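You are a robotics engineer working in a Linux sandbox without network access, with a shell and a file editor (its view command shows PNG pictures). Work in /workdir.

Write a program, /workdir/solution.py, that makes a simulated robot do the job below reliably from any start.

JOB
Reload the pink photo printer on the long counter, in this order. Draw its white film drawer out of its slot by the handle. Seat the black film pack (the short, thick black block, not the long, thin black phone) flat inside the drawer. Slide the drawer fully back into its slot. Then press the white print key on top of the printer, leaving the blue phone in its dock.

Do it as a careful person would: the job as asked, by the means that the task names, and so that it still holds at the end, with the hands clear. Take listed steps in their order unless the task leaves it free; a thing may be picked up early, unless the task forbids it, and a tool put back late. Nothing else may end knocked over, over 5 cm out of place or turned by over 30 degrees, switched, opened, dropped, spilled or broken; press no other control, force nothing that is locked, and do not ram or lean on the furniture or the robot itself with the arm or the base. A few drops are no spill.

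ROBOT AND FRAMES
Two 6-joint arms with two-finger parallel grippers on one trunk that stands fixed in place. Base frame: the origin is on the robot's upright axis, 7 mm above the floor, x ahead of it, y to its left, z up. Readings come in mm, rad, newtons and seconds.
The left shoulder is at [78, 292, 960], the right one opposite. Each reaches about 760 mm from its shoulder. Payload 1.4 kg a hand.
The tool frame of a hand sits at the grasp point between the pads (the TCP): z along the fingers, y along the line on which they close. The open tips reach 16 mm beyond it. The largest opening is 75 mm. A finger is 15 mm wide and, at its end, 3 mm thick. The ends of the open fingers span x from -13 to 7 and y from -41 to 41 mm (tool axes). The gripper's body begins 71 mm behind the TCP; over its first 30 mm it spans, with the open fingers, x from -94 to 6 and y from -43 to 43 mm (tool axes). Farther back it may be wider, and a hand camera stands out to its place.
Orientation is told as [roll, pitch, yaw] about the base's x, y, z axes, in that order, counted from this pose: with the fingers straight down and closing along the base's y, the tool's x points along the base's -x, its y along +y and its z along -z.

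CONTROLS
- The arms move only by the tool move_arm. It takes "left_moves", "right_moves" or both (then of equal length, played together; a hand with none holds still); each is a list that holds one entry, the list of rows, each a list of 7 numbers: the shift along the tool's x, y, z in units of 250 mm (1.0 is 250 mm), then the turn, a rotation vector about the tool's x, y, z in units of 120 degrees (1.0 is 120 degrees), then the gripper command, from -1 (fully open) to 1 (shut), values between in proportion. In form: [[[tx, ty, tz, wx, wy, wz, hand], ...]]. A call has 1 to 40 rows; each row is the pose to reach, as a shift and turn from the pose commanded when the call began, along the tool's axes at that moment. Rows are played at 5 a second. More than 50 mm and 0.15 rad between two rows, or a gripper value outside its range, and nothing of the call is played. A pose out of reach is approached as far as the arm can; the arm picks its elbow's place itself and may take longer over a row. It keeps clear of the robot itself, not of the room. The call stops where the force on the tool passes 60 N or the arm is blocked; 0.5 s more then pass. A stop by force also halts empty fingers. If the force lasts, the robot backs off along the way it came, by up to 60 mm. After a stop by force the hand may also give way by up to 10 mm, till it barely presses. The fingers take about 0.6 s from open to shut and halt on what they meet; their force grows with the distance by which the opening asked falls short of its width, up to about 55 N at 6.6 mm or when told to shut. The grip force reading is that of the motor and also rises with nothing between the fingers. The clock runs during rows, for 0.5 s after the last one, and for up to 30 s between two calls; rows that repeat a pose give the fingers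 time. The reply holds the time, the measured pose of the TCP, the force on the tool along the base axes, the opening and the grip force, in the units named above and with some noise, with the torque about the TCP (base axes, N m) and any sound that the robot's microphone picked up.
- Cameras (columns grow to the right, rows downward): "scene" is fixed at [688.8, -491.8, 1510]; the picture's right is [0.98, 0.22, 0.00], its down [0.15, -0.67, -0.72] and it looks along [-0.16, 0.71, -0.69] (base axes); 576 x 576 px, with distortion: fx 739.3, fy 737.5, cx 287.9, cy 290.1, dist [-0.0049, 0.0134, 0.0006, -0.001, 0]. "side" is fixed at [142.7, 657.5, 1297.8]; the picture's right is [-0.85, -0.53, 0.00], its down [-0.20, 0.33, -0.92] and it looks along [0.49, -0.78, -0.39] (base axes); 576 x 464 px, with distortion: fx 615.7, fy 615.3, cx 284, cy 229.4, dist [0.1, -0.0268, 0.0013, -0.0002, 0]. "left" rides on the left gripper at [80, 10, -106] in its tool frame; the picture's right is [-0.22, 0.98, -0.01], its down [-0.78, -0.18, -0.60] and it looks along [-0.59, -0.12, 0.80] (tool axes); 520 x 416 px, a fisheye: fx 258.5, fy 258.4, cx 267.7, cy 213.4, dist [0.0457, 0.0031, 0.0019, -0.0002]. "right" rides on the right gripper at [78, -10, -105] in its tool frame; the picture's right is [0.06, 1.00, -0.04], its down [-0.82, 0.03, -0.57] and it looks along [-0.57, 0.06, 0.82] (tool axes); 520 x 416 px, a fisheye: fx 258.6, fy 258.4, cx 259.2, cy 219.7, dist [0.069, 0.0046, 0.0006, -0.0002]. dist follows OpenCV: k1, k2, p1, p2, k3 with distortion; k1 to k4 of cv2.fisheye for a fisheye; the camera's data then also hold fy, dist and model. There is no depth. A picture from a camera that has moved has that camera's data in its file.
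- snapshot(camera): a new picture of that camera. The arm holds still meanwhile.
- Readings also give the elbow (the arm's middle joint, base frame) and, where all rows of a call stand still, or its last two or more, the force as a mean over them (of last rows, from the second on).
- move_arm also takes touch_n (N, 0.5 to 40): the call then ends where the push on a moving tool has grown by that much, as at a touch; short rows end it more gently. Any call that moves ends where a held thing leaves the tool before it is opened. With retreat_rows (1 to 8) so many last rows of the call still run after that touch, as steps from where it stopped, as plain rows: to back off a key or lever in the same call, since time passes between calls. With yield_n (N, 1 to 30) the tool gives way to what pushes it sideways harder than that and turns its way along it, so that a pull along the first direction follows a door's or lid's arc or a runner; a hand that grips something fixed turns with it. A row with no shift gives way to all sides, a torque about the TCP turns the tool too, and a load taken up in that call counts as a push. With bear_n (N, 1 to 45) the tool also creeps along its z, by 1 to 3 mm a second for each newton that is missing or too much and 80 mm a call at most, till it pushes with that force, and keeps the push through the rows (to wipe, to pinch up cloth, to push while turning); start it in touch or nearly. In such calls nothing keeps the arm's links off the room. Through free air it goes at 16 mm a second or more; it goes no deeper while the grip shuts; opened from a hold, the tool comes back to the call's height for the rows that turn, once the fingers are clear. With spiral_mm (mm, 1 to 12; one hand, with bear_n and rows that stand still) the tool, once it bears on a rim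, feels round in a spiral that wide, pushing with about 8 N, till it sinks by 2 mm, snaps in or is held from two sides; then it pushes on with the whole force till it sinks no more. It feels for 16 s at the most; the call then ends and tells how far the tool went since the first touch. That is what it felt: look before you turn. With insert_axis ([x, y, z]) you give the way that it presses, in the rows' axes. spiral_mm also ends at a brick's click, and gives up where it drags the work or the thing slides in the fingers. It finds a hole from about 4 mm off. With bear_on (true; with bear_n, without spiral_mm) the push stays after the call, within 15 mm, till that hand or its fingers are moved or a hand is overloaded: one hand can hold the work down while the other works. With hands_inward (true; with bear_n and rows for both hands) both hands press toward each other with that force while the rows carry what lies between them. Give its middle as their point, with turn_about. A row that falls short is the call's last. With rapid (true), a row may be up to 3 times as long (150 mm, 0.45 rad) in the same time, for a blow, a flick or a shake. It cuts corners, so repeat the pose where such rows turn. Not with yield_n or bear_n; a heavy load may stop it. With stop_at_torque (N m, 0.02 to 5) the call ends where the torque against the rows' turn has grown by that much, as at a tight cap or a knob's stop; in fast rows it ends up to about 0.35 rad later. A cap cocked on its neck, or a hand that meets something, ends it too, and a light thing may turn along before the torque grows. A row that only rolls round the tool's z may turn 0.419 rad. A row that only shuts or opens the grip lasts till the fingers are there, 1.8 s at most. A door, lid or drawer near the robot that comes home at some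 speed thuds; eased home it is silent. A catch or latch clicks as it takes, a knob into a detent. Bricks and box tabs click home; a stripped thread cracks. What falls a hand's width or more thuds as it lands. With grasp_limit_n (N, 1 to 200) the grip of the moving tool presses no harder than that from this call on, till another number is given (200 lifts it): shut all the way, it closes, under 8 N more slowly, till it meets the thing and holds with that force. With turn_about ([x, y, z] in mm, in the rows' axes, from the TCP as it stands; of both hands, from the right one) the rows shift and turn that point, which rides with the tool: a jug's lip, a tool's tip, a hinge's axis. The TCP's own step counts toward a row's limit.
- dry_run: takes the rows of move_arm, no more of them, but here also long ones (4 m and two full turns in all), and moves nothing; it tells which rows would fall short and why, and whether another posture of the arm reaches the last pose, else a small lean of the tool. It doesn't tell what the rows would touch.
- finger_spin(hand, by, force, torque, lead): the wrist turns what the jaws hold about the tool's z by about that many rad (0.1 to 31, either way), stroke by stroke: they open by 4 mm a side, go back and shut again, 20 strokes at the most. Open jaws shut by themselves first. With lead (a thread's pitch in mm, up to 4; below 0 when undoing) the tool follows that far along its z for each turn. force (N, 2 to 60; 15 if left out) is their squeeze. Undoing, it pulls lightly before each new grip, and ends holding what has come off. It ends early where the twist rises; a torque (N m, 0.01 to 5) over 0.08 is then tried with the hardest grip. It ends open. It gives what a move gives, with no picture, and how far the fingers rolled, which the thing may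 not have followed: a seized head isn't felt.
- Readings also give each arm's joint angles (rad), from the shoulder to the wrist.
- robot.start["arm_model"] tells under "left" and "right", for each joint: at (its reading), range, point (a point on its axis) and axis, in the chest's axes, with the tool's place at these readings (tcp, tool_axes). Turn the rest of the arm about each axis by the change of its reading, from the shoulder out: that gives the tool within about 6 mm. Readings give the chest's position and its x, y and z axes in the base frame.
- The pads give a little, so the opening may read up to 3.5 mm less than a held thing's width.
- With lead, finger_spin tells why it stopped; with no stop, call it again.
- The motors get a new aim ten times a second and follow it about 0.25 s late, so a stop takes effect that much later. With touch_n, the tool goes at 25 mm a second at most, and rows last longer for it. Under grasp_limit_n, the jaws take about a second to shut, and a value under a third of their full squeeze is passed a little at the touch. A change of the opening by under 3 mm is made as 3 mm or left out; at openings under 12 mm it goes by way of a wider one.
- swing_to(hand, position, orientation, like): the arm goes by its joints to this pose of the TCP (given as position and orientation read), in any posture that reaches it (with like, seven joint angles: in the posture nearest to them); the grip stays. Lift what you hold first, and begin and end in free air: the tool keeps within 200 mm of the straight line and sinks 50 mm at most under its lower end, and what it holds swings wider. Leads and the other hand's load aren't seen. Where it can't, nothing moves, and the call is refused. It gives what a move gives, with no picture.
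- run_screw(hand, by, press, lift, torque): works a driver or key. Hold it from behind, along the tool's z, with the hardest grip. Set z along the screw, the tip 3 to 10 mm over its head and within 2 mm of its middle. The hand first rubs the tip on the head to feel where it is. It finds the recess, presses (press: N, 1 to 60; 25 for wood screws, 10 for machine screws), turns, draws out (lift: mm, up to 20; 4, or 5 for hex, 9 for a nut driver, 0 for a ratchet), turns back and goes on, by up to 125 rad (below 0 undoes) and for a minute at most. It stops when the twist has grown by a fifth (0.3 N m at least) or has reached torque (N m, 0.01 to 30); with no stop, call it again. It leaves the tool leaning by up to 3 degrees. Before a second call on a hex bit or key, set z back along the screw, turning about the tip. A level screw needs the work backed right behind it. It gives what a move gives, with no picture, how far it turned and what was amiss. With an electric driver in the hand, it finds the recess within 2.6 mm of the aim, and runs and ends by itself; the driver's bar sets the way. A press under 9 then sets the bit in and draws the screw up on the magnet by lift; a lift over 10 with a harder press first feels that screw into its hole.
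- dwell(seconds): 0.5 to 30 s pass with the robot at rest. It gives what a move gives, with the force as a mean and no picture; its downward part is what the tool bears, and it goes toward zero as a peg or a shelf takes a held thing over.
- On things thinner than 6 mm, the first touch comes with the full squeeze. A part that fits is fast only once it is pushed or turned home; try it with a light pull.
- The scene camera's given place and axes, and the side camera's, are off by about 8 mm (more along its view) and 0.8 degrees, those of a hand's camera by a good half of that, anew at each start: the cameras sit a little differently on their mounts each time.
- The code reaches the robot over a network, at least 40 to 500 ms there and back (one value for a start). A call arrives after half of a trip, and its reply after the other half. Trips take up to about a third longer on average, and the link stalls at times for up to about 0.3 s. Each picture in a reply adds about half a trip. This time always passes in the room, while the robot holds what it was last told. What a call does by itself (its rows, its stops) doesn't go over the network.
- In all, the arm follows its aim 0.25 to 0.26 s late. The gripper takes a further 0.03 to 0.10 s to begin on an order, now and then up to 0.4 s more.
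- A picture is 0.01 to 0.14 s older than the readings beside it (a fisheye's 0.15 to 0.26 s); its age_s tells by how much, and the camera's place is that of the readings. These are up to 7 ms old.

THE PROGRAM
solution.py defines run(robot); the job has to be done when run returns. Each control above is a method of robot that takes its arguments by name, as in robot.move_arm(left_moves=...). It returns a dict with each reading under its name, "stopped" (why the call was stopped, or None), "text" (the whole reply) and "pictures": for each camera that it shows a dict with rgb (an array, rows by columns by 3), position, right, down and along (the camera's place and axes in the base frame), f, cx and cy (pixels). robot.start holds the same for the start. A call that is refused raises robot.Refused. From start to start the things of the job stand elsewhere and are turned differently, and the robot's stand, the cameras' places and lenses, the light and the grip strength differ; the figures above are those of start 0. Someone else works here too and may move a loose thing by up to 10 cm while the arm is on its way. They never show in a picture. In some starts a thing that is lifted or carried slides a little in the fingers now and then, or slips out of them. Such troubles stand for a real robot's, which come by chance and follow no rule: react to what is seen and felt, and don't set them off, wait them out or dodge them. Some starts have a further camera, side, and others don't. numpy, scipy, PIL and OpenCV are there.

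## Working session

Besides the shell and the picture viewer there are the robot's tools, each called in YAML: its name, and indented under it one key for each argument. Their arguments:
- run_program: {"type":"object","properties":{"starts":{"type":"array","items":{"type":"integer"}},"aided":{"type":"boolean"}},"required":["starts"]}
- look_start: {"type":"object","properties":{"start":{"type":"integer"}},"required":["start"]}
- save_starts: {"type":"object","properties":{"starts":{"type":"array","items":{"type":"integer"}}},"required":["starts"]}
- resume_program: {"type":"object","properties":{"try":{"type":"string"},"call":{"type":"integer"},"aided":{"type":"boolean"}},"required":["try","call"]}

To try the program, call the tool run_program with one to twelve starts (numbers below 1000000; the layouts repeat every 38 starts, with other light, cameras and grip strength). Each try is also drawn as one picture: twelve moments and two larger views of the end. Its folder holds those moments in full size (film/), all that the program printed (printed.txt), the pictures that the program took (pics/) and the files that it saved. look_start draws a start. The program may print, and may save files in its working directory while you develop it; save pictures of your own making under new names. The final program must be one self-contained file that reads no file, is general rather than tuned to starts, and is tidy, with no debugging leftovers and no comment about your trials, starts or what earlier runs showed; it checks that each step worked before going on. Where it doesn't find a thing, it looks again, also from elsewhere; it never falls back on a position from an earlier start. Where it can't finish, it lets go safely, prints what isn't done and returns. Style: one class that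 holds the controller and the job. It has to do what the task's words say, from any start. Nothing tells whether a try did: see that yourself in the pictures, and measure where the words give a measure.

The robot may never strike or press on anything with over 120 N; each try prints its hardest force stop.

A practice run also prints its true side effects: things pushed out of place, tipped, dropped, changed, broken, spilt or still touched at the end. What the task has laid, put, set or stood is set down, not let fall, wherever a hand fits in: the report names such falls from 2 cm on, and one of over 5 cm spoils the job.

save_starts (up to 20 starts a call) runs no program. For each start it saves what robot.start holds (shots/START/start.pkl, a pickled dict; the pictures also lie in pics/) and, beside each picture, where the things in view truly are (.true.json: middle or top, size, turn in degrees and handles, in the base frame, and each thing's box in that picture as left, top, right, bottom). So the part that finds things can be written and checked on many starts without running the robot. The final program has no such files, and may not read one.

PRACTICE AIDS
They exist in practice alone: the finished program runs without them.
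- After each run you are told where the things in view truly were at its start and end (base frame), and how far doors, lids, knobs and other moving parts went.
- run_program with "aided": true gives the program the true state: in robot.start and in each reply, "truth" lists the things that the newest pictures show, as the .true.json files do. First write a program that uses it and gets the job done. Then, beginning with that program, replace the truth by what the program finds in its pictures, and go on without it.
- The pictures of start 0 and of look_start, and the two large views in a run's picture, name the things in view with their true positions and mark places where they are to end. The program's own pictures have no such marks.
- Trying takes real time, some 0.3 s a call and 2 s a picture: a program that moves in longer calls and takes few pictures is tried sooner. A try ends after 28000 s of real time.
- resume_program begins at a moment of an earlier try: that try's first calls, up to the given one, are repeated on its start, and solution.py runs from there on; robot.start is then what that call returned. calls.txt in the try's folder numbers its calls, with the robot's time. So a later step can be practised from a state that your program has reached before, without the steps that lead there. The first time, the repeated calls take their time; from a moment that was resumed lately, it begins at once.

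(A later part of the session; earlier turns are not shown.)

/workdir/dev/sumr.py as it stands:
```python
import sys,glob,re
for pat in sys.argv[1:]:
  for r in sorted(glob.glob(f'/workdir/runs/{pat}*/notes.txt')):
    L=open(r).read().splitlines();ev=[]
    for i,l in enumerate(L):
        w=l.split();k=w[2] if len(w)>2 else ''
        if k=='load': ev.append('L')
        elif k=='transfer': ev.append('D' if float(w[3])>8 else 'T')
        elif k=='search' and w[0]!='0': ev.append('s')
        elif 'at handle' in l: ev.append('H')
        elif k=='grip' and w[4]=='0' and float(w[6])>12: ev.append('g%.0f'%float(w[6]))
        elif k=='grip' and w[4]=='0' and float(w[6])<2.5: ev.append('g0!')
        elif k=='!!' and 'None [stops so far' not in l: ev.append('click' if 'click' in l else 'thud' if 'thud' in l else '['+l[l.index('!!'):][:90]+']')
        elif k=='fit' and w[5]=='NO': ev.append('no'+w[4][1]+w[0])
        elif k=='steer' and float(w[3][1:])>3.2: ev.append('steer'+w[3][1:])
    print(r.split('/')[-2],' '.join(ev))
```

run_program:
  starts: [83,95,92,88,80]

```text
start 83: the program ran to its end; ended at 258 s after 177 calls; force stops 0; side effects: none; picture: runs/042_start83/film.png
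truly, at the start (base frame, mm): film drawer middle [786.0, -53.0, 812.0], slid to 0.0 (shut 0.0, open 110.0); film pack middle [561.0, -222.0, 804.0], turned 148.0 degrees; film drawer top [790.0, -54.0, 808.0], turned -97.0 degrees; photo printer print key middle [758.0, -96.0, 858.0], slid to -0.0 (shut 0.0, open 3.0); mobile phone middle [538.0, -441.0, 799.0], turned 111.0 degrees
truly, at the end (base frame, mm): film drawer middle [788.0, -54.0, 812.0], slid to 0.1 (shut 0.0, open 110.0); film pack middle [790.0, -53.0, 817.0], turned 82.0 degrees; film drawer top [791.0, -54.0, 808.0], turned -98.0 degrees; photo printer print key middle [759.0, -97.0, 858.0], slid to -0.0 (shut 0.0, open 3.0); mobile phone middle [538.0, -441.0, 799.0], turned 111.0 degrees; card pouch middle [502.0, -565.0, 795.0], turned 84.0 degrees; trip form middle [648.0, 385.0, 795.0], its own corners [[730.0, 484.0, 795.0], [582.0, 496.0, 795.0], [566.0, 286.0, 795.0], [714.0, 275.0, 795.0]], 100% lying open; card pouch middle [488.0, -694.0, 795.0], turned 84.0 degrees; filament printer switch middle [651.0, -697.0, 846.0], slid to 0.0 (shut 0.0, open 12.0)
truly, parts that move: film drawer slides from 0 (shut) to 110 (open) mm: 0 at the start, 0 to 110 on the way, 0.1 at the end; photo printer print key slides from 0 (shut) to 3 (open) mm: -0 at the start, -0 to 2.9 on the way, -0 at the end; second counter top drawer slides from 0 (shut) to 448 (open) mm: 0 at the start, 0 to 0 on the way, 0 at the end; printer bed slides from -50 (shut) to 65 (open) mm: 0 at the start, 0 to 0 on the way, 0 at the end; print head slides from -65 (shut) to 80 (open) mm: 0 at the start, 0 to 0 on the way, 0 at the end; printer gantry slides from 0 (shut) to 66 (open) mm: 0.1 at the start, 0.1 to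 0.1 on the way, 0.1 at the end; laminator switch slides from 0 (shut) to 12 (open) mm: 0 at the start, 0 to 0 on the way, 0 at the end; filament printer switch slides from 0 (shut) to 12 (open) mm: 0 at the start, 0 to 0 on the way, 0 at the end
Done: find the printer and the pack
Done: draw out the drawer
Done: seat the film pack
Done: shut the drawer
Done: press the print key
calls 177 pics 84 cpu 18 P [731.8 -41.1 802.9 -7.3] out 0.12 K drawer [56.7 0.00 22.0] [-0.00 0.00 0.00]

start 95: the program ran to its end; ended at 238 s after 171 calls; force stops 0; side effects: none; picture: runs/042_start95/film.png
truly, at the start (base frame, mm): film drawer middle [769.0, 2.0, 825.0], slid to 0.0 (shut 0.0, open 110.0); film pack middle [540.0, 26.0, 816.0], turned -166.0 degrees; photo printer print key middle [742.0, -42.0, 871.0], slid to -0.0 (shut 0.0, open 3.0); trip form middle [617.0, 436.0, 808.0], its own corners [[696.0, 537.0, 808.0], [548.0, 544.0, 808.0], [538.0, 334.0, 808.0], [686.0, 328.0, 808.0]], 100% lying open
truly, at the end (base frame, mm): film drawer middle [772.0, 2.0, 825.0], slid to 0.2 (shut 0.0, open 110.0); film pack middle [773.0, 3.0, 829.0], turned -97.0 degrees; photo printer print key middle [744.0, -41.0, 871.0], slid to -0.0 (shut 0.0, open 3.0); mobile phone middle [536.0, -403.0, 812.0], turned 90.0 degrees; card pouch middle [502.0, -518.0, 808.0], turned 85.0 degrees; trip form middle [617.0, 436.0, 808.0], its own corners [[696.0, 537.0, 808.0], [548.0, 544.0, 808.0], [538.0, 334.0, 808.0], [686.0, 328.0, 808.0]], 100% lying open; card pouch middle [491.0, -648.0, 808.0], turned 85.0 degrees; filament printer switch middle [655.0, -646.0, 858.0], slid to 0.0 (shut 0.0, open 12.0)
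truly, parts that move: film drawer slides from 0 (shut) to 110 (open) mm: 0 at the start, 0 to 110 on the way, 0.2 at the end; photo printer print key slides from 0 (shut) to 3 (open) mm: -0 at the start, -0 to 3 on the way, -0 at the end; printer bed slides from -50 (shut) to 65 (open) mm: 0 at the start, 0 to 0 on the way, 0 at the end; second counter top drawer slides from 0 (shut) to 448 (open) mm: 0 at the start, 0 to 0 on the way, 0 at the end; filament printer switch slides from 0 (shut) to 12 (open) mm: 0 at the start, 0 to 0 on the way, 0 at the end; laminator switch slides from 0 (shut) to 12 (open) mm: 0 at the start, 0 to 0 on the way, 0 at the end; printer gantry slides from 0 (shut) to 66 (open) mm: 0.1 at the start, 0.1 to 0.1 on the way, 0.1 at the end; print head slides from -65 (shut) to 80 (open) mm: 0 at the start, 0 to 0 on the way, 0 at the end
Done: find the printer and the pack
Done: draw out the drawer
Done: seat the film pack
Done: shut the drawer
Done: press the print key
calls 171 pics 81 cpu 19 P [718.4 8.0 813.1 -5.8] out 0.24 K drawer [57.0 0.00 22.0] [0.00 0.00 -0.00]

start 92: the program ran to its end; ended at 283 s after 184 calls; force stops 0; side effects: none; picture: runs/042_start92/film.png
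truly, at the start (base frame, mm): film drawer middle [785.0, 66.0, 820.0], slid to 0.0 (shut 0.0, open 110.0); film pack middle [649.0, 22.0, 812.0], turned -9.0 degrees; film drawer top [789.0, 66.0, 816.0], turned -92.0 degrees; photo printer print key middle [761.0, 20.0, 866.0], slid to -0.0 (shut 0.0, open 3.0)
truly, at the end (base frame, mm): film drawer middle [787.0, 66.0, 820.0], slid to 0.7 (shut 0.0, open 110.0); film pack middle [789.0, 65.0, 825.0], turned -92.0 degrees; film drawer top [790.0, 65.0, 816.0], turned -93.0 degrees; photo printer print key middle [762.0, 21.0, 866.0], slid to -0.0 (shut 0.0, open 3.0); card pouch middle [533.0, -520.0, 803.0], turned 107.0 degrees; mobile phone middle [575.0, -357.0, 807.0], turned 79.0 degrees; trip form middle [605.0, 489.0, 803.0], its own corners [[677.0, 595.0, 803.0], [530.0, 592.0, 803.0], [533.0, 382.0, 803.0], [681.0, 385.0, 803.0]], 100% lying open; card pouch middle [574.0, -662.0, 803.0], turned 64.0 degrees
truly, parts that move: film drawer slides from 0 (shut) to 110 (open) mm: 0 at the start, 0 to 110 on the way, 0.7 at the end; photo printer print key slides from 0 (shut) to 3 (open) mm: -0 at the start, -0 to 3 on the way, -0 at the end; second counter top drawer slides from 0 (shut) to 448 (open) mm: 81.2 at the start, 81.2 to 81.2 on the way, 81.2 at the end; printer bed slides from -50 (shut) to 65 (open) mm: 0 at the start, 0 to 0 on the way, 0 at the end; printer gantry slides from 0 (shut) to 66 (open) mm: 0.1 at the start, 0.1 to 0.1 on the way, 0.1 at the end
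Done: find the printer and the pack
Done: draw out the drawer
Done: seat the film pack
Done: shut the drawer
Done: press the print key
calls 184 pics 86 cpu 23 P [735.7 56.3 804.1 -2.5] out 1.1 K drawer [57.0 0.00 22.0] [0.00 -0.00 -0.00]

start 88: the program ran to its end; ended at 272 s after 185 calls; force stops 0; side effects: none; picture: runs/042_start88/film.png
truly, at the start (base frame, mm): film drawer middle [783.0, -37.0, 813.0], slid to 0.0 (shut 0.0, open 110.0); film pack middle [550.0, 22.0, 805.0], turned 158.0 degrees; photo printer print key middle [754.0, -80.0, 860.0], slid to -0.0 (shut 0.0, open 3.0)
truly, at the end (base frame, mm): film drawer middle [783.0, -38.0, 813.0], slid to 0.5 (shut 0.0, open 110.0); film pack middle [786.0, -38.0, 818.0], turned 82.0 degrees; photo printer print key middle [755.0, -81.0, 860.0], slid to -0.0 (shut 0.0, open 3.0); mobile phone middle [537.0, -445.0, 801.0], turned 99.0 degrees; card pouch middle [503.0, -550.0, 797.0], turned 84.0 degrees; card pouch middle [489.0, -679.0, 797.0], turned 84.0 degrees; trip form middle [641.0, 401.0, 796.0], its own corners [[722.0, 500.0, 796.0], [574.0, 510.0, 796.0], [560.0, 301.0, 796.0], [707.0, 291.0, 797.0]], 100% lying open
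truly, parts that move: film drawer slides from 0 (shut) to 110 (open) mm: 0 at the start, 0 to 110 on the way, 0.5 at the end; photo printer print key slides from 0 (shut) to 3 (open) mm: -0 at the start, -0 to 1.8 on the way, -0 at the end; second counter top drawer slides from 0 (shut) to 448 (open) mm: 0 at the start, 0 to 0 on the way, 0 at the end; laminator switch slides from 0 (shut) to 12 (open) mm: 0 at the start, 0 to 0 on the way, 0 at the end; printer gantry slides from 0 (shut) to 66 (open) mm: 0.1 at the start, 0.1 to 0.1 on the way, 0.1 at the end; printer bed slides from -50 (shut) to 65 (open) mm: 0 at the start, 0 to 0 on the way, 0 at the end; print head slides from -65 (shut) to 80 (open) mm: 0 at the start, 0 to 0 on the way, 0 at the end
Done: find the printer and the pack
Done: draw out the drawer
Done: seat the film pack
Done: shut the drawer
Done: press the print key
calls 185 pics 85 cpu 19 P [731.3 -24.2 801.2 -7.2] out 0.45 K drawer [56.7 0.00 22.0] [-0.00 -0.00 -0.00]

start 80: the program ran to its end; ended at 252 s after 169 calls; force stops 0; side effects: none; picture: runs/042_start80/film.png
truly, at the start (base frame, mm): film drawer middle [794.0, 38.0, 822.0], slid to 0.0 (shut 0.0, open 110.0); film pack middle [562.0, -168.0, 814.0], turned -12.0 degrees; film drawer top [798.0, 39.0, 818.0], turned -88.0 degrees; photo printer print key middle [773.0, -9.0, 868.0], slid to -0.0 (shut 0.0, open 3.0)
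truly, at the end (base frame, mm): film drawer middle [797.0, 39.0, 822.0], slid to 0.4 (shut 0.0, open 110.0); film pack middle [796.0, 38.0, 827.0], turned -88.0 degrees; photo printer print key middle [775.0, -8.0, 868.0], slid to -0.0 (shut 0.0, open 3.0); trip form middle [585.0, 448.0, 805.0], its own corners [[650.0, 559.0, 805.0], [502.0, 546.0, 805.0], [521.0, 337.0, 805.0], [668.0, 350.0, 805.0]], 100% lying open; mobile phone middle [614.0, -383.0, 809.0], turned 85.0 degrees; card pouch middle [605.0, -559.0, 805.0], turned 135.0 degrees; card pouch middle [622.0, -672.0, 805.0], turned 77.0 degrees; paper stack middle [592.0, 709.0, 811.0], turned -2.0 degrees
truly, parts that move: film drawer slides from 0 (shut) to 110 (open) mm: 0 at the start, 0 to 106.2 on the way, 0.4 at the end; photo printer print key slides from 0 (shut) to 3 (open) mm: -0 at the start, -0 to 3 on the way, -0 at the end; second counter top drawer slides from 0 (shut) to 448 (open) mm: 42.9 at the start, 42.9 to 42.9 on the way, 42.9 at the end; printer bed slides from -50 (shut) to 65 (open) mm: 0 at the start, 0 to 0 on the way, 0 at the end; printer gantry slides from 0 (shut) to 66 (open) mm: 0.1 at the start, 0.1 to 0.1 on the way, 0.1 at the end; print head slides from -65 (shut) to 80 (open) mm: 0 at the start, 0 to 0 on the way, 0 at the end
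Done: find the printer and the pack
Done: draw out the drawer
Done: seat the film pack
Done: shut the drawer
Done: press the print key
calls 169 pics 80 cpu 18 P [746.5 34.8 809.0 2.2] out 0.93 K drawer [55.1 -0.00 22.0] [0.00 -0.00 0.00]
```

```bash
cd /workdir/dev && python3 sumr.py 042; for s in 88 83; do tail -32 ../runs/042_start$s/notes.txt | cut -c1-150; echo; done; grep -h "haul -\|load" -A0 ../runs/042_start80/notes.txt | tail -4; grep -A14 "haul -" ../runs/042_start80/notes.txt | tail -15 | cut -c1-140
```

```text
042_start80 T g63 H nor43 L g63 H thud click
042_start83 T g63 H nor46 nor46 L g63 H thud nor152 nor152 click
042_start88 T g64 H L g63 H thud click
042_start92 noi0 D T g63 noa32 H nor65 nor65 nor68 nor68 nor71 nor74 nor77 nor77 L g63 H nor152 thud click
042_start95 T g63 H nor60 nor60 nor69 nor69 L g63 H thud click
165 230s     grip right 20 w 20.0 moved [1.7 -1.9 1.5]
166 232s     glide right [687.6 -60.4 847.4] err [-1.5 -1.3 -5.0] 0.57 q 1.3 w 20.0
167 232s   fit right printer OK 0.64 257 P [731.5 -24.3 801.1 -7.3] out 1.1 arm [1.4 4.9 -4.9]
167 232s touch 0.26 right 62.0
167 232s travel left [340.0 410.0 1010.0] [2]
168 241s travel right [725.6 -92.3 920.9] [-17 -1]
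170 244s   fit right printer OK 0.83 426 P [731.3 -24.2 801.2 -7.3] out 0.66 arm [4.2 2.9 -4.6]
170 244s touch 0.29 right 62.0
170 244s travel right [725.4 -92.1 920.9] [18]
172 245s   fit right printer OK 0.81 404 P [731.4 -24.2 801.2 -7.2] out 0.52 arm [3.8 3.3 -5.9]
173 247s     glide right [744.5 -80.8 888.2] err [0.22 -1.1 1.1] 0.40 q 1.1 w 0.00
174 247s   fit right printer OK 0.77 374 P [731.3 -24.2 801.2 -7.2] out 0.45 arm [4.4 3.5 -4.5]
174 247s steer [1.7 0] [-1.0 0.85 -2.5]
175 250s     glide right [744.4 -80.8 876.2] err [-1.1 0.25 -0.28] 0.10 q 1.1 w 0.00
176 251s     glide right [744.4 -80.8 874.2] err [-0.46 0.05 1.0] 0.18 q 1.1 w 0.00
176 251s key 1 [-0.47 0.00 1.0] 
177 252s     glide right [744.4 -80.8 874.2] err [0.64 0.65 -0.28] 0.19 q 1.1 w 0.00
177 252s key 2.5 [0.54 0.73 -0.29] 
178 253s     glide right [744.4 -80.8 874.2] err [0.24 0.65 -1.3] 0.33 q 1.1 w 0.00
178 253s key 4.5 [0.21 0.67 -1.2] 
179 255s     glide right [744.4 -80.8 874.2] err [0.44 -1.0 -3.2] 0.20 q 1.1 w 0.00
179 255s key 7 [0.57 -1.0 -3.2] 
180 256s     glide right [744.4 -80.8 874.2] err [-1.9 -0.35 -6.4] 1.2 q 1.1 w 0.00
180 256s key 10 [-1.9 -0.64 -6.6] 
181 256s !! move_arm None [heard: click]
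181 258s     glide right [744.4 -80.8 874.2] err [-2.8 -0.75 -9.8] 1.1 q 1.1 w 0.00
181 258s key 14 [-2.8 -1.1 -10.0] heard: click
182 260s     glide right [744.4 -80.8 874.2] err [-3.0 -0.85 -10.1] 1.4 q 1.1 w 0.00
182 260s key 18 [-3.0 -1.3 -10.4] heard: click
183 263s     glide right [744.4 -80.8 874.2] err [1.1 -0.45 4.2] 0.63 q 1.1 w 0.00
184 265s     glide right [744.4 -80.8 906.2] err [0.04 -0.85 -2.2] 0.28 q 1.0 w 0.00
184 265s travel right [340.0 -410.0 1010.0] [-1]

155 212s haul 4.2 4.4 lag 3.6 slid 0.30 out 0.54
156 215s     grip right 0 w 6.3 moved [-0.60 1.0 -0.30]
157 218s     glide left [734.7 36.7 844.9] err [1.7 0.47 0.06] 0.29 q 0.73 w 56.1
158 220s     glide left [734.7 36.7 876.9] err [-0.66 0.37 -6.4] 0.82 q 0.76 w 56.1
159 221s     grip right 20 w 20.1 moved [1.5 -1.4 1.2]
160 223s     glide right [687.2 -77.5 850.2] err [-0.72 0.04 -4.5] 0.38 q 1.1 w 20.1
161 223s   fit right printer OK 0.73 238 P [731.8 -41.2 802.9 -7.3] out 0.18 arm [-5.7 7.8 3.4]
161 223s touch 0.24 right 62.0
161 223s travel left [340.0 410.0 1010.0] [1]
162 231s travel right [725.5 -108.6 922.6] [-14 -3]
164 234s   fit right printer OK 0.80 354 P [731.7 -41.2 802.9 -7.3] out 0.03 arm [-4.0 7.1 3.4]
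164 234s touch 0.28 right 62.0
164 234s travel right [725.4 -108.5 922.7] [16]
166 236s   fit right printer OK 0.82 346 P [731.8 -41.0 802.9 -7.2] out 0.06 arm [-4.2 6.7 3.7]
167 238s     glide right [744.7 -97.4 889.9] err [1.2 -0.58 0.68] 0.27 q 1.0 w 0.00
168 238s   fit right printer OK 0.84 396 P [731.8 -41.1 802.9 -7.3] out 0.12 arm [-4.1 7.1 4.7]
168 238s steer [1.5 0] [-1.3 0.12 -1.7]
169 240s     glide right [744.7 -97.5 877.9] err [1.1 0.18 0.90] 0.16 q 1.0 w 0.00
170 241s     glide right [744.7 -97.5 875.9] err [0.78 -0.12 1.3] 0.22 q 1.0 w 0.00
170 241s key 1 [0.82 -0.02 1.3] 
171 242s     glide right [744.7 -97.5 875.9] err [0.48 -0.82 -0.60] 0.53 q 1.0 w 0.00
171 242s key 2.5 [0.66 -0.75 -0.49] 
172 244s     glide right [744.7 -97.5 875.9] err [0.08 -0.52 -1.5] 0.22 q 1.0 w 0.00
172 244s key 4.5 [0.13 -0.52 -1.5] 
173 244s !! move_arm None [heard: click]
173 245s     glide right [744.7 -97.5 875.9] err [-0.82 -1.5 -3.6] 0.63 q 1.0 w 0.00
173 245s key 7 [-0.68 -1.7 -3.7] heard: click
174 246s     glide right [744.7 -97.5 875.9] err [-2.4 -0.82 -7.7] 1.3 q 1.0 w 0.00
174 246s key 10 [-2.4 -1.2 -8.0] heard: click
175 249s     glide right [744.7 -97.5 875.9] err [2.1 -0.12 4.6] 0.74 q 1.0 w 0.00
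176 251s     glide right [744.7 -97.5 907.9] err [1.2 -0.02 -4.2] 0.13 q 0.99 w 0.00
176 251s travel right [340.0 -410.0 1010.0] [-2]

--
70 97s haul -5.5 2.1 lag -0.42 slid -0.42 out 108.6
--
76 107s load left [-22.0 0.00 9.1] 50.0 4
70 97s haul -5.5 2.1 lag -0.42 slid -0.42 out 108.6
71 100s     grip left 0 w 5.9 moved [0.20 0.30 0.00]
72 102s     glide right [740.4 -41.2 852.5] err [1.9 0.59 0.51] 1.4 q 0.88 w 57.1
73 104s     glide right [740.4 -41.2 884.5] err [-1.2 0.59 -4.4] 0.41 q 0.85 w 57.1
74 105s     grip left 20 w 20.2 moved [-4.4 -2.4 -3.7]
75 107s     glide left [591.8 64.6 850.1] err [0.49 1.1 -0.84] 0.29 q 1.8 w 19.9
76 107s   fit left printer OK 0.79 228 P [746.7 34.8 808.9 2.0] out 107.0 arm [3.8 -3.0 -3.3]
76 107s   fit left pack OK 0.64 22 K counter [-180.7 -155.4 9.0] [0.00 -0.00 -33.7]
76 107s steady [-3.8 right [12 -57.3 61.7]] 56
76 107s ready 1.6 1.6 139.7
76 107s load left [-22.0 0.00 9.1] 50.0 4
76 107s travel right [340.0 -410.0 1010.0] [-6 -5 -6 -5 -4 -5]
77 117s travel left [540.2 -107.6 892.0] [-8 9]
79 122s   fit left printer OK 0.69 173 P [746.5 34.5 808.7 2.3] out 106.8 arm [6.2 6.4 -6.2]
79 122s   fit left pack OK 0.86 77 K counter [-177.2 -165.0 9.0] [0.00 -0.00 -25.7]
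```

```bash
cd /workdir && wc -l src/*.py && cat src/00_head.py src/60_job.py
```

```text
  116 src/00_head.py
  102 src/10_model.py
  400 src/40_see.py
  213 src/50_move.py
  484 src/60_job.py
 1315 total
"""Reload the photo printer: open its drawer, seat the film pack, shut the drawer, press PRINT.

The program keeps a tree of frames (counter, printer, drawer, pack, hands, cameras) with one
joint covariance. Each picture corrects it by a fit of solid models to the picture's edges, so
the hands are steered by where they are seen to be. Lengths are in mm, forces in N.
"""
import contextlib
import itertools

import cv2
import numpy as np
from scipy.spatial.transform import Rotation

HANDS = ("left", "right")
OTHER = {"left": "right", "right": "left"}
inv = np.linalg.inv
norm = np.linalg.norm


def rot(vector):
    return Rotation.from_rotvec(vector).as_matrix()


def rotvec(matrix):
    return Rotation.from_matrix(matrix).as_rotvec()


def unit(v):
    return v / (norm(v, axis=-1, keepdims=True) + 1e-12)


def pose(position=(0, 0, 0), axes=np.eye(3)):
    T = np.eye(4)
    T[:3, :3], T[:3, 3] = axes, position
    return T


def shift(x=0, y=0, z=0):
    return pose((x, y, z))


def turn(x=0, y=0, z=0):
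    """A turn by a rotation vector in degrees."""
    return pose(axes=rot(np.radians([x, y, z])))


def lean(heading, tilt, roll=0):
    """A hand whose fingers point `tilt` degrees off straight down, toward `heading`."""
    return turn(z=heading) @ turn(y=180 - tilt) @ turn(z=roll)


def apply(T, points):
    """Points moved by a pose, or by each of a stack of poses."""
    return np.atleast_2d(points) @ np.swapaxes(T[..., :3, :3], -1, -2) + T[..., None, :3, 3]


def blend(A, B, parts):
    """The poses at the given parts of the straight way from A to B."""
    T = np.tile(np.eye(4), (len(parts), 1, 1))
    T[:, :3, 3] = A[:3, 3] + np.outer(parts, B[:3, 3] - A[:3, 3])
    T[:, :3, :3] = A[:3, :3] @ rot(np.outer(parts, rotvec(A[:3, :3].T @ B[:3, :3])))
    return T


def ease(A, B, pace):
    """Parts of the way from A to B, one a row, that start and end softly at `pace` mm a row."""
    distance, angle = gap(A, B)
    parts = np.linspace(0, 1, int(max(distance / pace, angle / 4.5, 1)) + 2)[1:]
    return parts * parts * (3 - 2 * parts)


def gap(A, B):
    """Distance (mm) and angle (degrees) between two poses."""
    D = inv(A) @ B
    return norm(D[:3, 3]), np.degrees(norm(rotvec(D[:3, :3])))


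def cheapest(options):
    """Of tuples that begin with a cost, the one with the least."""
    return min(options, key=lambda option: option[0])


def box(xs, ys, zs):
    return np.array(list(itertools.product(xs, ys, zs)), float)


def fill(corners, count):
    """A lattice of points through a solid that is given by its eight corners."""
    steps = np.linspace(0, 1, count)
    return np.prod(1 - abs(box(steps, steps, steps)[:, None] - box((0, 1), (0, 1), (0, 1))), -1) @ corners


def project(picture, points):
    """Pixels of points that are given in the camera's axes."""
    x, y, z = np.moveaxis(points, -1, 0)
    k = picture["dist"]
    if picture["model"] == "fisheye":
        r = np.hypot(x, y) + 1e-9
        angle = np.arctan2(r, z)
        scale = angle * np.polyval([*k[3::-1], 1], angle * angle) / r
        u, v = x * scale, y * scale
    else:
        z = np.maximum(z, np.hypot(x, y) + 1e-9)
        x, y = x / z, y / z
        r = x * x + y * y
        scale = 1 + r * (k[0] + r * (k[1] + r * k[4]))
        u = x * scale + 2 * k[2] * x * y + k[3] * (r + 2 * x * x)
        v = y * scale + 2 * k[3] * x * y + k[2] * (r + 2 * y * y)
    return np.stack([picture["f"] * u + picture["cx"], picture["fy"] * v + picture["cy"]], -1)


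def sample(image, pixels):
    """Bilinear values at a 2-D array of pixels."""
    return cv2.remap(image, pixels.astype(np.float32), None, cv2.INTER_LINEAR)


    # ---------------------------------------------------------------- finding things

    def fixed_cameras(self):
        return [camera for camera in ("scene", "side") if camera in self.robot.start["pictures"]]

    def pictures_all_round(self):
        """Pictures from the fixed cameras and then from the hands, at one place after another."""
        for camera in self.fixed_cameras():
            yield camera, self.snapshot(camera)
        for views in zip(*VIEWS.values()):
            for hand, view in zip(HANDS, views):
                self.park(OTHER[hand])
                self.travel(hand, view)
                for camera in (hand, "scene"):
                    yield camera, self.snapshot(camera)

    def find(self, thing, at_hand=()):
        """Search the pictures at hand and then all round; a second round is less demanding."""
        for least, first in ((0.5, at_hand), (0.38, ())):
            for camera, picture in itertools.chain(first, self.pictures_all_round()):
                if self.sees_printer(camera, picture) and thing == "printer":
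                    return
                if self.search(camera, picture, thing, least):
                    return
        raise RuntimeError(f"the {thing} is nowhere to be seen")

    def survey(self):
        """Find the printer and the pack, and learn where the hands and their cameras truly are."""
        pictures = {camera: dict(picture) for camera, picture in self.robot.start["pictures"].items()}
        for hand in HANDS:
            self.fit(hand, pictures[hand], (hand,), 0.55)
        for thing in THINGS:
            self.find(thing, [(camera, pictures[camera]) for camera in self.fixed_cameras()])
        for camera in self.fixed_cameras():
            self.sees_printer(camera, pictures[camera])
        for hand in sorted(HANDS, key=lambda hand: abs(self.reading(hand)[1, 3])):
            self.travel(hand, VIEWS[hand][0])
            picture = self.snapshot(hand)
            self.fit(hand, picture, (hand,), 0.45)
            self.sees_printer(hand, picture)
            self.sees_pack(hand, picture)

    # ---------------------------------------------------------------- planning

    def plan_handle(self):
        """The hand for the drawer, and its pose on the handle in the drawer's frame."""
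        # Beside a hand that steadies the printer, it has to come more from its own side.
        swings, aside = ((46,), 9) if self.needs_steadying else ((12, 19, 26), 0)
        options, angles = [], np.array(list(itertools.product(range(36, 63, 2), swings)))
        for hand, side in SIDE.items():
            grips = np.array([HANDLE @ shift(y=aside * side) @ lean(0, tilt, 90 * side) @ turn(y=-swing)
                              @ shift(z=-7) for tilt, swing in angles])
            cost = self.strain(hand, self.world("printer") @ shift(4) @ grips)
            cost += np.sum(((angles - (44, 15)) / (12, 20)) ** 2, 1)
            options += [(c, hand, grip) for c, grip in zip(cost, grips)]
        return cheapest(options)[1:]

    def plan_touch(self, thing, spot, tilts, way=(0, 0, 0)):
        """The hand, spot, pose about it and opening for touching a thing and going a way with it."""
        start, options = apply(self.world(thing), spot)[0], []
        for hand, side in SIDE.items():
            x, y = (start - self.arms[hand]["point"][0])[:2]
            heading = np.degrees(np.arctan2(y, x)) - 13 * side
            stances = np.array([lean(heading, tilt, 90 * side) @ shift(z=-TIP) for tilt in tilts])
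            poses = np.array([shift(*end) @ shift(z=10) @ stances for end in (start, start + way)])
            cost = self.strain(hand, poses.reshape(-1, 4, 4)).reshape(2, -1).max(0)
            cost += np.maximum(5 - self.clearance(poses, self.hand_points(hand, 0)).min(0), 0)
            # Very flat fingers would come down on the printer's edge before their tips arrive.
            cost += ((tilts - tilts[0]) / 30) ** 2 + (np.maximum(tilts - 68, 0) / 5) ** 2
            options += [(c, hand, spot, stance, 0) for c, stance in zip(cost, stances)]
        self.note("touch", *cheapest(options)[:2], np.degrees(np.arccos(-cheapest(options)[3][2, 2])))  #DEV
        return cheapest(options)[1:]

    def plan_steadying(self, hand):
        """The hand, spot, pose about it and opening for laying one pad on the printer's corner.

        The other finger hangs just over the counter, so the hand can't fall far if the pad slips.
        """
        side, printer, options = SIDE[hand], self.world("printer"), []
        leans = pose(axes=printer[:3, :3]) @ [lean(-44 * side, tilt, 90 * side) for tilt in range(58, 75, 2)]
        for inset, opening in itertools.product((12, 9.5, 7), (52, 56, 60)):
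            spot, pad = (inset, side * (HALF_WIDTH - inset), TOP), (0, side * opening / 2, TIP)
            stances, points = leans @ inv(shift(*pad)), self.hand_points(hand, opening)
            poses = shift(*apply(printer, spot)[0]) @ stances
            room = self.clearance(poses, points[norm(points - pad, axis=1) > 30], ("counter", "printer"))
            cost = self.strain(hand, poses) + 0.2 * np.maximum(6 - room, 0) ** 2 - opening / 30 - inset / 4
            options += [(c, hand, spot, stance, opening) for c, stance in zip(cost, stances)]
        self.note("steady", cheapest(options)[:3], cheapest(options)[4])  #DEV
        return cheapest(options)[1:]

    def grip_costs(self, hand, places, grips, opening):
        """The cost of holding the pack at each of the places with each of the grips."""
        poses = np.array(places)[:, None] @ grips
        cost = self.strain(hand, (shift(z=15) @ poses).reshape(-1, 4, 4)).reshape(poses.shape[:2])
        fair = cost < 20
        if fair.any():
            points = self.hand_points(hand, opening)
            room = np.minimum(self.clearance(poses[fair], points, ("printer", "drawer")),
                              self.clearance(poses[fair], points[points[:, 2] < 0], ("counter",)) - 3)
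            cost[fair] += 0.4 * np.maximum(4 - room, 0) ** 2
        return cost

    @staticmethod
    def pack_grips(tilts, offsets, banks=(0,)):
        """Poses of the hand across the pack's width, in the pack's frame, and how awkward each is."""
        grips, costs = [], []
        for tilt, offset, bank in itertools.product(tilts, offsets, banks):
            axes = turn(x=bank) @ lean(0, tilt)
            lowest = apply(axes, box((-8, 7), (-36, 36), [16]))[:, 2].min()
            grips.append(shift(offset, 0, -6.5 - lowest) @ axes)
            costs.append(((tilt - 25) / 30) ** 2 + (offset / 28) ** 4 + (bank / 6) ** 2)
        return np.array(grips), np.array(costs)

    def seat(self, pitch=0):
        """The pack's pose in the open part of the drawer, its far end raised by pitch degrees."""
        middle = 2 + self.drawn_out() / 2
        return self.world("drawer") @ shift(middle - 46, 0, SEAT_HEIGHT - 9) @ turn(y=-pitch) @ shift(46, 0, 9)

    def plan_loading(self, places):
        """For each place of the pack: the cost, hand, end, grip and pitch of loading it from there."""
        grips, awkward = self.pack_grips(range(22, 55, 4), (-15, -22, -29))
        pitches, options, present = np.array([0, 4, 8]), [[] for _ in places], self.belief()
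        self.expect_drawer(DRAWER_TRAVEL - 1, 0)
        for hand in HANDS:
            there = self.grip_costs(hand, [self.seat(pitch) for pitch in pitches], grips, 64)
            there += (pitches[:, None] / 6) ** 2
            for flip in (turn(), turn(z=180)):
                here = self.grip_costs(hand, np.array(places) @ flip, grips, OPEN)
                for choice, costs in zip(options, here + there.min(0) + awkward):
                    i = costs.argmin()
                    choice.append((costs[i], hand, flip, grips[i], pitches[there[:, i].argmin()]))
        self.believe(present)
        return [cheapest(choice) for choice in options]

    def plan_transfer(self, places, drawbacks):
        """The cost, hand, end, grip and place of carrying the pack to one of the places."""
        grips, awkward = self.pack_grips(range(-15, 50, 10), (-25, -12, 0), (-8, 0, 8))
        pack, options = self.world("pack"), []
        drawbacks = drawbacks + [gap(pack, place)[0] / 150 for place in places]
        for hand in HANDS:
            there = self.grip_costs(hand, places, grips, OPEN) + drawbacks[:, None]
            for flip in (turn(), turn(z=180)):
                costs = self.grip_costs(hand, [pack @ flip], grips, OPEN)[0] + there.min(0) + awkward
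                i = costs.argmin()
                options.append((costs[i], hand, flip, grips[i], places[there[:, i].argmin()]))
        return cheapest(options)

    def room_to_draw(self, places):
        """How near the drawer, and the hands that draw it, come to the pack at each of the places."""
        hand, grip = self.plan_handle()
        printer = self.world("printer")
        moving = np.r_[apply(grip, self.hand_points(hand, AJAR)), fill(box((-24, 0), (-52, 52), (9, 35)), 6)]
        points = [apply(printer @ shift(-x), moving) for x in np.linspace(0, DRAWER_TRAVEL + 5, 8)]
        if self.needs_steadying:
            helper, spot, stance, opening = self.plan_steadying(OTHER[hand])
            points.append(apply(stance, self.hand_points(helper, opening)) + apply(printer, spot))
        return self.clearance(self.world("pack") @ inv(places), np.concatenate(points), ("pack",))

    # ---------------------------------------------------------------- the pack

    def pack_on_drawer(self):
        x, y, _ = (inv(self.seat()) @ self.world("pack"))[:3, 3]
        return self.drawn_out() > 60 and abs(x) < 54 and abs(y) < 45

    def pick(self, hand, flip, grip):
        """Take the pack and lift it a little; returns whether it is in the hand."""
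        self.local["pack"] = self.local["pack"] @ flip
        self.doubt("pack", (4, 4, 0))
        planned = self.world("pack")
        self.park(OTHER[hand])
        self.opening[hand] = OPEN
        self.travel(hand, shift(z=65) @ planned @ shift(-15) @ grip)
        if not self.sights(hand, "pack") or gap(planned, self.world("pack"))[0] > 20:
            return False
        if not self.steer(hand, "pack", lambda: shift(z=27) @ self.world("pack") @ grip):
            return False
        self.glide(hand, self.world("pack") @ grip, 6)
        self.trim(hand, self.world("pack") @ grip)
        self.note("at pack", (inv(self.world("pack")) @ self.world(hand))[:3, 3] - grip[:3, 3])  #DEV
        if self.world(hand)[2, 3] - (self.world("pack") @ grip)[2, 3] < 7:
            self.grip(hand, 0, grasp_limit_n=35)
        if PACK_GRIP[0] < self.width(hand) < PACK_GRIP[1]:
            held = inv(self.world(hand)) @ self.world("pack")
            squared = rot(np.cross(held[:3, 1], (0, 1, 0))) @ held[:3, :3]
            self.put("pack", hand, self.world(hand) @ pose(held[:3, 3] * [1, 0, 1], squared), 1, 1)
        else:
            self.grip(hand, OPEN)
        self.glide(hand, shift(z=28) @ self.world(hand))
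        return self.still_held(hand)

    def still_held(self, hand):
        if self.parent["pack"] == hand and self.width(hand) < PACK_GRIP[0]:
            self.put("pack", "counter", self.lying(9), (10, 10, 0), (0, 0, 8))
        return self.parent["pack"] == hand

    def lying(self, height):
        """The pack's pose, laid level at a height over the counter."""
        T = self.world("pack")
        heading = np.degrees(np.arctan2(T[1, 0], T[0, 0]))
        return shift(*T[:2, 3], self.world("counter")[2, 3] + height) @ turn(z=heading)

    def let_go(self, hand, support, height, opening=OPEN):
        """Open the hand round the pack that rests on its support, and lift the fingers clear."""
        self.put("pack", support, self.lying(height), (3, 3, 0), (0, 0, 3))
        self.grip(hand, opening)
        self.glide(hand, shift(z=40) @ self.world(hand), 6)

    def holding_over(self, place, grip, height):
        """The hand's pose that has the pack at a height over its place, however it sits in the grip."""
        goal = place @ grip
        wanted, held = apply(place, PACK), apply(goal @ self.local["pack"], PACK)
        return shift(*(wanted - held).mean(0)[:2], wanted[:, 2].min() - held[:, 2].min() + height) @ goal

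    def lay_down(self, hand, place, grip):
        self.travel(hand, self.holding_over(place, grip, 22))
        if self.still_held(hand):
            self.check_hold(hand)
            self.glide(hand, self.holding_over(place, grip, 0), 5)
            self.let_go(hand, "counter", 9)

    def touch(self, thing, plan):
        """Bring a fingertip just over a spot; returns the hand and its pose on the spot, or None."""
        def over(height):
            return shift(*apply(self.world(thing), spot)[0]) @ shift(z=height) @ stance

        # An arm's error changes with its posture, so the plan is made once more from close by.
        for _ in range(2):
            hand, spot, stance, opening = plan()
            self.park(OTHER[hand])
            self.opening[hand] = opening
            self.travel(hand, over(35) @ shift(z=-25))
            if not self.sights(hand, thing):
                return hand, None
        if not self.steer(hand, thing, lambda: over(14)):
            return hand, None
        self.glide(hand, over(2), 3)
        return hand, over(0)

    def lift_off(self, hand, contact):
        """Ease the push off, and only then raise the fingertips, so that they don't scrape and catch."""
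        self.glide(hand, contact, 3)
        self.glide(hand, shift(z=32) @ contact, 6)
        if self.world(hand)[2, 3] < contact[2, 3] + 12:
            self.glide(hand, contact)
            self.caught = hand
            raise RuntimeError(f"the {hand} hand is caught")

    def drag(self, target):
        """Slide the pack toward a point, with the fingertips resting on its top."""
        way = np.r_[target[:2] - self.world("pack")[:2, 3], 0]
        hand, on_top = self.touch("pack", lambda: self.plan_touch("pack", (0, 0, 9), np.arange(20, 61, 4), way))
        if on_top is not None:
            way[:2] = target[:2] - self.world("pack")[:2, 3]
            self.glide(hand, on_top, push=(0, 0, -3))
            self.glide(hand, shift(*way) @ on_top, 6, unit(way) + (0, 0, -3))
            self.put("pack", "counter", shift(*way) @ self.lying(9), (10, 10, 0), (0, 0, 8))
            self.lift_off(hand, shift(*way) @ on_top)
        return hand

    def check_on_pack(self, camera):
        if self.pack_on_drawer() or "pack" not in self.look(camera):
            self.find("pack", [(camera, self.snapshot(camera))])

    def pack_was_put_in_the_way(self, hand):
        """Whether the pack has left its place and is now seen where the drawer would meet it."""
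        views, known = [(camera, self.snapshot(camera)) for camera in ("scene", hand)], self.belief()
        if any(self.sees_pack(*view) for view in views):
            return False
        if any(self.search(*view, "pack") for view in views) and self.room_to_draw(self.world("pack")) < LEAST_ROOM:
            return True
        self.believe(known)
        return False

    def ready_pack(self):
        """Shift the pack till it is out of the drawer's way and can be loaded; returns that plan."""
        for _ in range(10):
            pack, places = self.world("pack"), self.world("printer") @ SPARE_PLACES
            loading, *others = self.plan_loading([pack, *places])
            room = self.room_to_draw([pack, *places]) + 100 * (self.drawn_out() > 100)
            costs = np.array([plan[0] for plan in others]) + 10 * (room[1:] < 2 * LEAST_ROOM)
            self.note("ready", loading[0], costs.min(), room[0])  #DEV
            if room[0] >= LEAST_ROOM and loading[0] < costs.min() + 3 or self.pack_on_drawer():
                return loading[1:]
            cost, hand, flip, grip, place = self.plan_transfer(places, costs - costs.min())
            self.note("transfer", cost, hand, grip[:3, 3], np.degrees(np.arccos(-grip[2, 2])))  #DEV
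            if cost > 8 or pack[2, 2] < np.cos(np.radians(8)):
                hand = self.drag(min(places, key=lambda place: gap(place, pack)[0])[:3, 3])
            elif self.pick(hand, flip, grip):
                self.lay_down(hand, place, grip)
            self.check_on_pack(hand)
        raise RuntimeError("the pack can't be brought to where it can be loaded")

    def lower_into_drawer(self, hand, grip, pitch):
        def over(height):
            # Tilting the pack while it is high keeps the arm from stretching out fully.
            return self.holding_over(self.seat(pitch + max(height - 10, 0) / 4), grip, height)

        self.travel(hand, over(40))
        if self.still_held(hand):
            self.check_hold(hand)
        for height in (36, 22, 10):
            if not self.still_held(hand):
                return
            self.steer(hand, "printer", lambda: over(height))
        self.glide(hand, over(0), 4)
        self.let_go(hand, "drawer", SEAT_HEIGHT, 72)

    def seated(self, hand):
        """Look into the drawer from above and tell whether the pack lies flat in it."""
        self.opening[hand] = OPEN
        self.travel(hand, self.seat() @ shift(-68, 0, 112) @ lean(0, 44))
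        picture = self.snapshot(hand)
        return self.sees_printer(hand, picture) and self.shows_pack_seated(hand, picture)

    # ---------------------------------------------------------------- the steps of the job

    def take_handle(self, hand, grip):
        def before(distance):
            return self.world("drawer") @ grip @ shift(z=-distance)

        self.opening[hand] = AJAR
        self.travel(hand, shift(z=25) @ before(50))
        if self.parent["pack"] == "counter" and self.pack_was_put_in_the_way(hand):
            return False
        if not self.sights(hand, "printer") or not self.steer(hand, "printer", lambda: before(22)):
            return False
        self.glide(hand, before(0), 6)
        self.trim(hand, before(0))
        self.note("at handle", (inv(before(0)) @ self.world(hand))[:3, 3])  #DEV
        self.grip(hand, 0, grasp_limit_n=200)
        return True

    def holds_handle(self, hand):
        return 2.5 < self.width(hand) < 12

    def let_go_of_handle(self, hand, push=(0, 0, 0)):
        self.grip(hand, AJAR - 4, push)
        self.glide(hand, self.world(hand) @ shift(z=-35))
        self.doubt("drawer", (3, 0, 0))

    def printer_in_scene(self):
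        """The printer's pose as the scene camera sees it now, which no give of the arms affects."""
        self.sees_printer("scene", self.snapshot("scene"))
        return inv(self.world("scene camera")) @ self.world("printer")

    def haul(self, hand, distance, force, stood):
        """Move the held handle inward; returns the hand's lag, and how far the printer has slid."""
        inward, start = self.world("printer")[:3, 0], self.world(hand)
        pace = 3 if abs(distance) > 10 else 1
        self.glide(hand, shift(*inward * distance) @ start, pace, inward * np.sign(distance) * force)
        moved = (self.world(hand) - start)[:3, 3] @ inward
        self.expect_drawer(self.drawn_out() - moved, 3)
        # Whatever part of the way the drawer did not slide, the printer did.
        share = np.zeros(len(self.cov))
        share[[self.span("printer").start, self.span("drawer").start]] = moved / 2, -moved / 2
        self.cov += np.outer(share, share)
        self.doubt("printer", (1, 2, 0), (0, 0, 1.5))
        self.doubt(hand + " arm", 2, 0.5)
        slid = (inv(stood) @ self.printer_in_scene())[0, 3]
        self.look(hand)
        self.note("haul", distance, force, "lag", abs(distance) - abs(moved), "slid", slid, "out", self.drawn_out())  #DEV
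        return abs(distance) - abs(moved), slid

    def stroke_drawer(self, hand, target, within, stood):
        """Move the held handle in short strokes while the printer stays; returns how far that slid."""
        steadied = self.needs_steadying
        for length in [11] * 16 if steadied else [12] + [25] * 8:
            rest = self.drawn_out() - target
            # The last bit is a stroke of its own, which eases the drawer against its stop.
            stroke = min(abs(rest) - 4, length) if abs(rest) > 7.5 else abs(rest) + 2.5
            lag, slid = self.haul(hand, np.sign(rest) * stroke, self.drawer_force, stood)
            if abs(self.drawn_out() - target) < within or not self.holds_handle(hand):
                return 0
            within += 0.3 * (stroke > abs(rest))
            self.drawer_force = np.clip(self.drawer_force + 0.5 * lag, 1, 13)
            self.needs_steadying |= abs(slid) > SLIDE_LIMIT or self.drawer_force > 4.5
            if abs(slid) > SLIDE_LIMIT or self.needs_steadying and not steadied:
                break
        return slid

    def slide_drawer(self, target, within):
        """Take the handle and move the drawer toward the target; a stiff one takes both hands."""
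        hand, grip = self.plan_handle()
        helper, on_corner = OTHER[hand], None
        onward = self.world("printer")[:3, 0] * np.sign(self.drawn_out() - target)
        if self.needs_steadying:
            on_corner = self.touch("printer", lambda: self.plan_steadying(helper))[1]
        if on_corner is None:
            self.park(helper)
        if self.take_handle(hand, grip):
            if on_corner is not None:
                self.glide(helper, on_corner, 3, -5 * onward + (0, 0, -12))
            stood = self.printer_in_scene()
            slid = self.stroke_drawer(hand, target, within, stood)
            self.grip(hand, 0, 1.5 * onward)
            if on_corner is not None:
                self.lift_off(helper, on_corner)
            if abs(slid) > SLIDE_LIMIT:
                self.haul(hand, -slid, 3, stood)
            self.let_go_of_handle(hand, 1.5 * onward)
        if "printer" not in self.look(hand):
            self.find("printer")

    def open_drawer(self):
        for attempt in range(8):
            if self.drawn_out() > DRAWER_TRAVEL - 4.5 - 0.3 * attempt:
                return
            if attempt:
                self.check_on_pack("scene")
            self.ready_pack()
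            self.slide_drawer(DRAWER_TRAVEL, 2.7)
        raise RuntimeError(f"the drawer comes out by only {self.drawn_out():.0f} mm")

    def seat_pack(self):
        nudged = False
        for _ in range(10):
            if self.drawn_out() < DRAWER_TRAVEL - 7:
                self.open_drawer()
                self.check_on_pack("scene")
            # A pack that leans in the drawer is nudged first, and taken anew only if that fails.
            nudged = self.pack_on_drawer() and not nudged
            if nudged:
                hand = self.drag(self.seat()[:3, 3])
            else:
                hand, flip, grip, pitch = self.ready_pack()
                self.note("load", hand, grip[:3, 3], np.degrees(np.arccos(-grip[2, 2])), pitch)  #DEV
                if self.pick(hand, flip, grip):
                    self.lower_into_drawer(hand, grip, pitch)
            if self.pack_on_drawer() and self.seated(hand):
                self.put("pack", "drawer", self.seat(), 0, 0)
                return
            self.check_on_pack(hand)
        raise RuntimeError("the pack won't go into the drawer")

    def shut_drawer(self):
        for attempt in range(8):
            if self.drawn_out() < 1.3 + 0.25 * attempt:
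                return
            self.slide_drawer(0, 0.8)
        raise RuntimeError(f"the drawer stays {self.drawn_out():.0f} mm out")

    def press_key(self):
        for _ in range(3):
            self.heard = ""
            hand, on_key = self.touch("printer", lambda: self.plan_touch("printer", KEY, np.arange(54, 77, 2)))
            if on_key is None:
                self.find("printer")
                continue
            for force in (1, 2.5, 4.5, 7, 10, 14, 18):
                clicked = "click" in self.heard
                self.glide(hand, on_key, 3, (0, 0, -force))
                self.note("key", force, (inv(self.world("printer")) @ self.world(hand) @ shift(z=TIP))[:3, 3] - KEY, self.heard)  #DEV
                if clicked and force > 4:
                    break
            self.lift_off(hand, on_key)
            if "click" in self.heard:
                return
        raise RuntimeError("the key didn't click")

    def withdraw(self):
        """Put down or let go of what is held, and take the hands away."""
        for hand in sorted(set(HANDS) - {self.caught}, key=lambda hand: -self.reading(hand)[0, 3]):
            if self.still_held(hand):
                self.lay_down(hand, self.world("printer") @ SPARE_PLACES[hand == "left"], inv(self.local["pack"]))
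            elif self.holds_handle(hand):
                self.let_go_of_handle(hand)
            self.park(hand)

    def run(self):
        steps = [("find the printer and the pack", self.survey), ("draw out the drawer", self.open_drawer),
                 ("seat the film pack", self.seat_pack), ("shut the drawer", self.shut_drawer),
                 ("press the print key", self.press_key)]
        try:
            while steps:
                steps[0][1]()
                print("Done:", steps.pop(0)[0])
        except (RuntimeError, self.robot.Refused) as trouble:
            print(f"Not done: {', '.join(name for name, _ in steps)} ({trouble})")
        with contextlib.suppress(self.robot.Refused):
            self.withdraw()


def run(robot):
    Reloader(robot).run()
```

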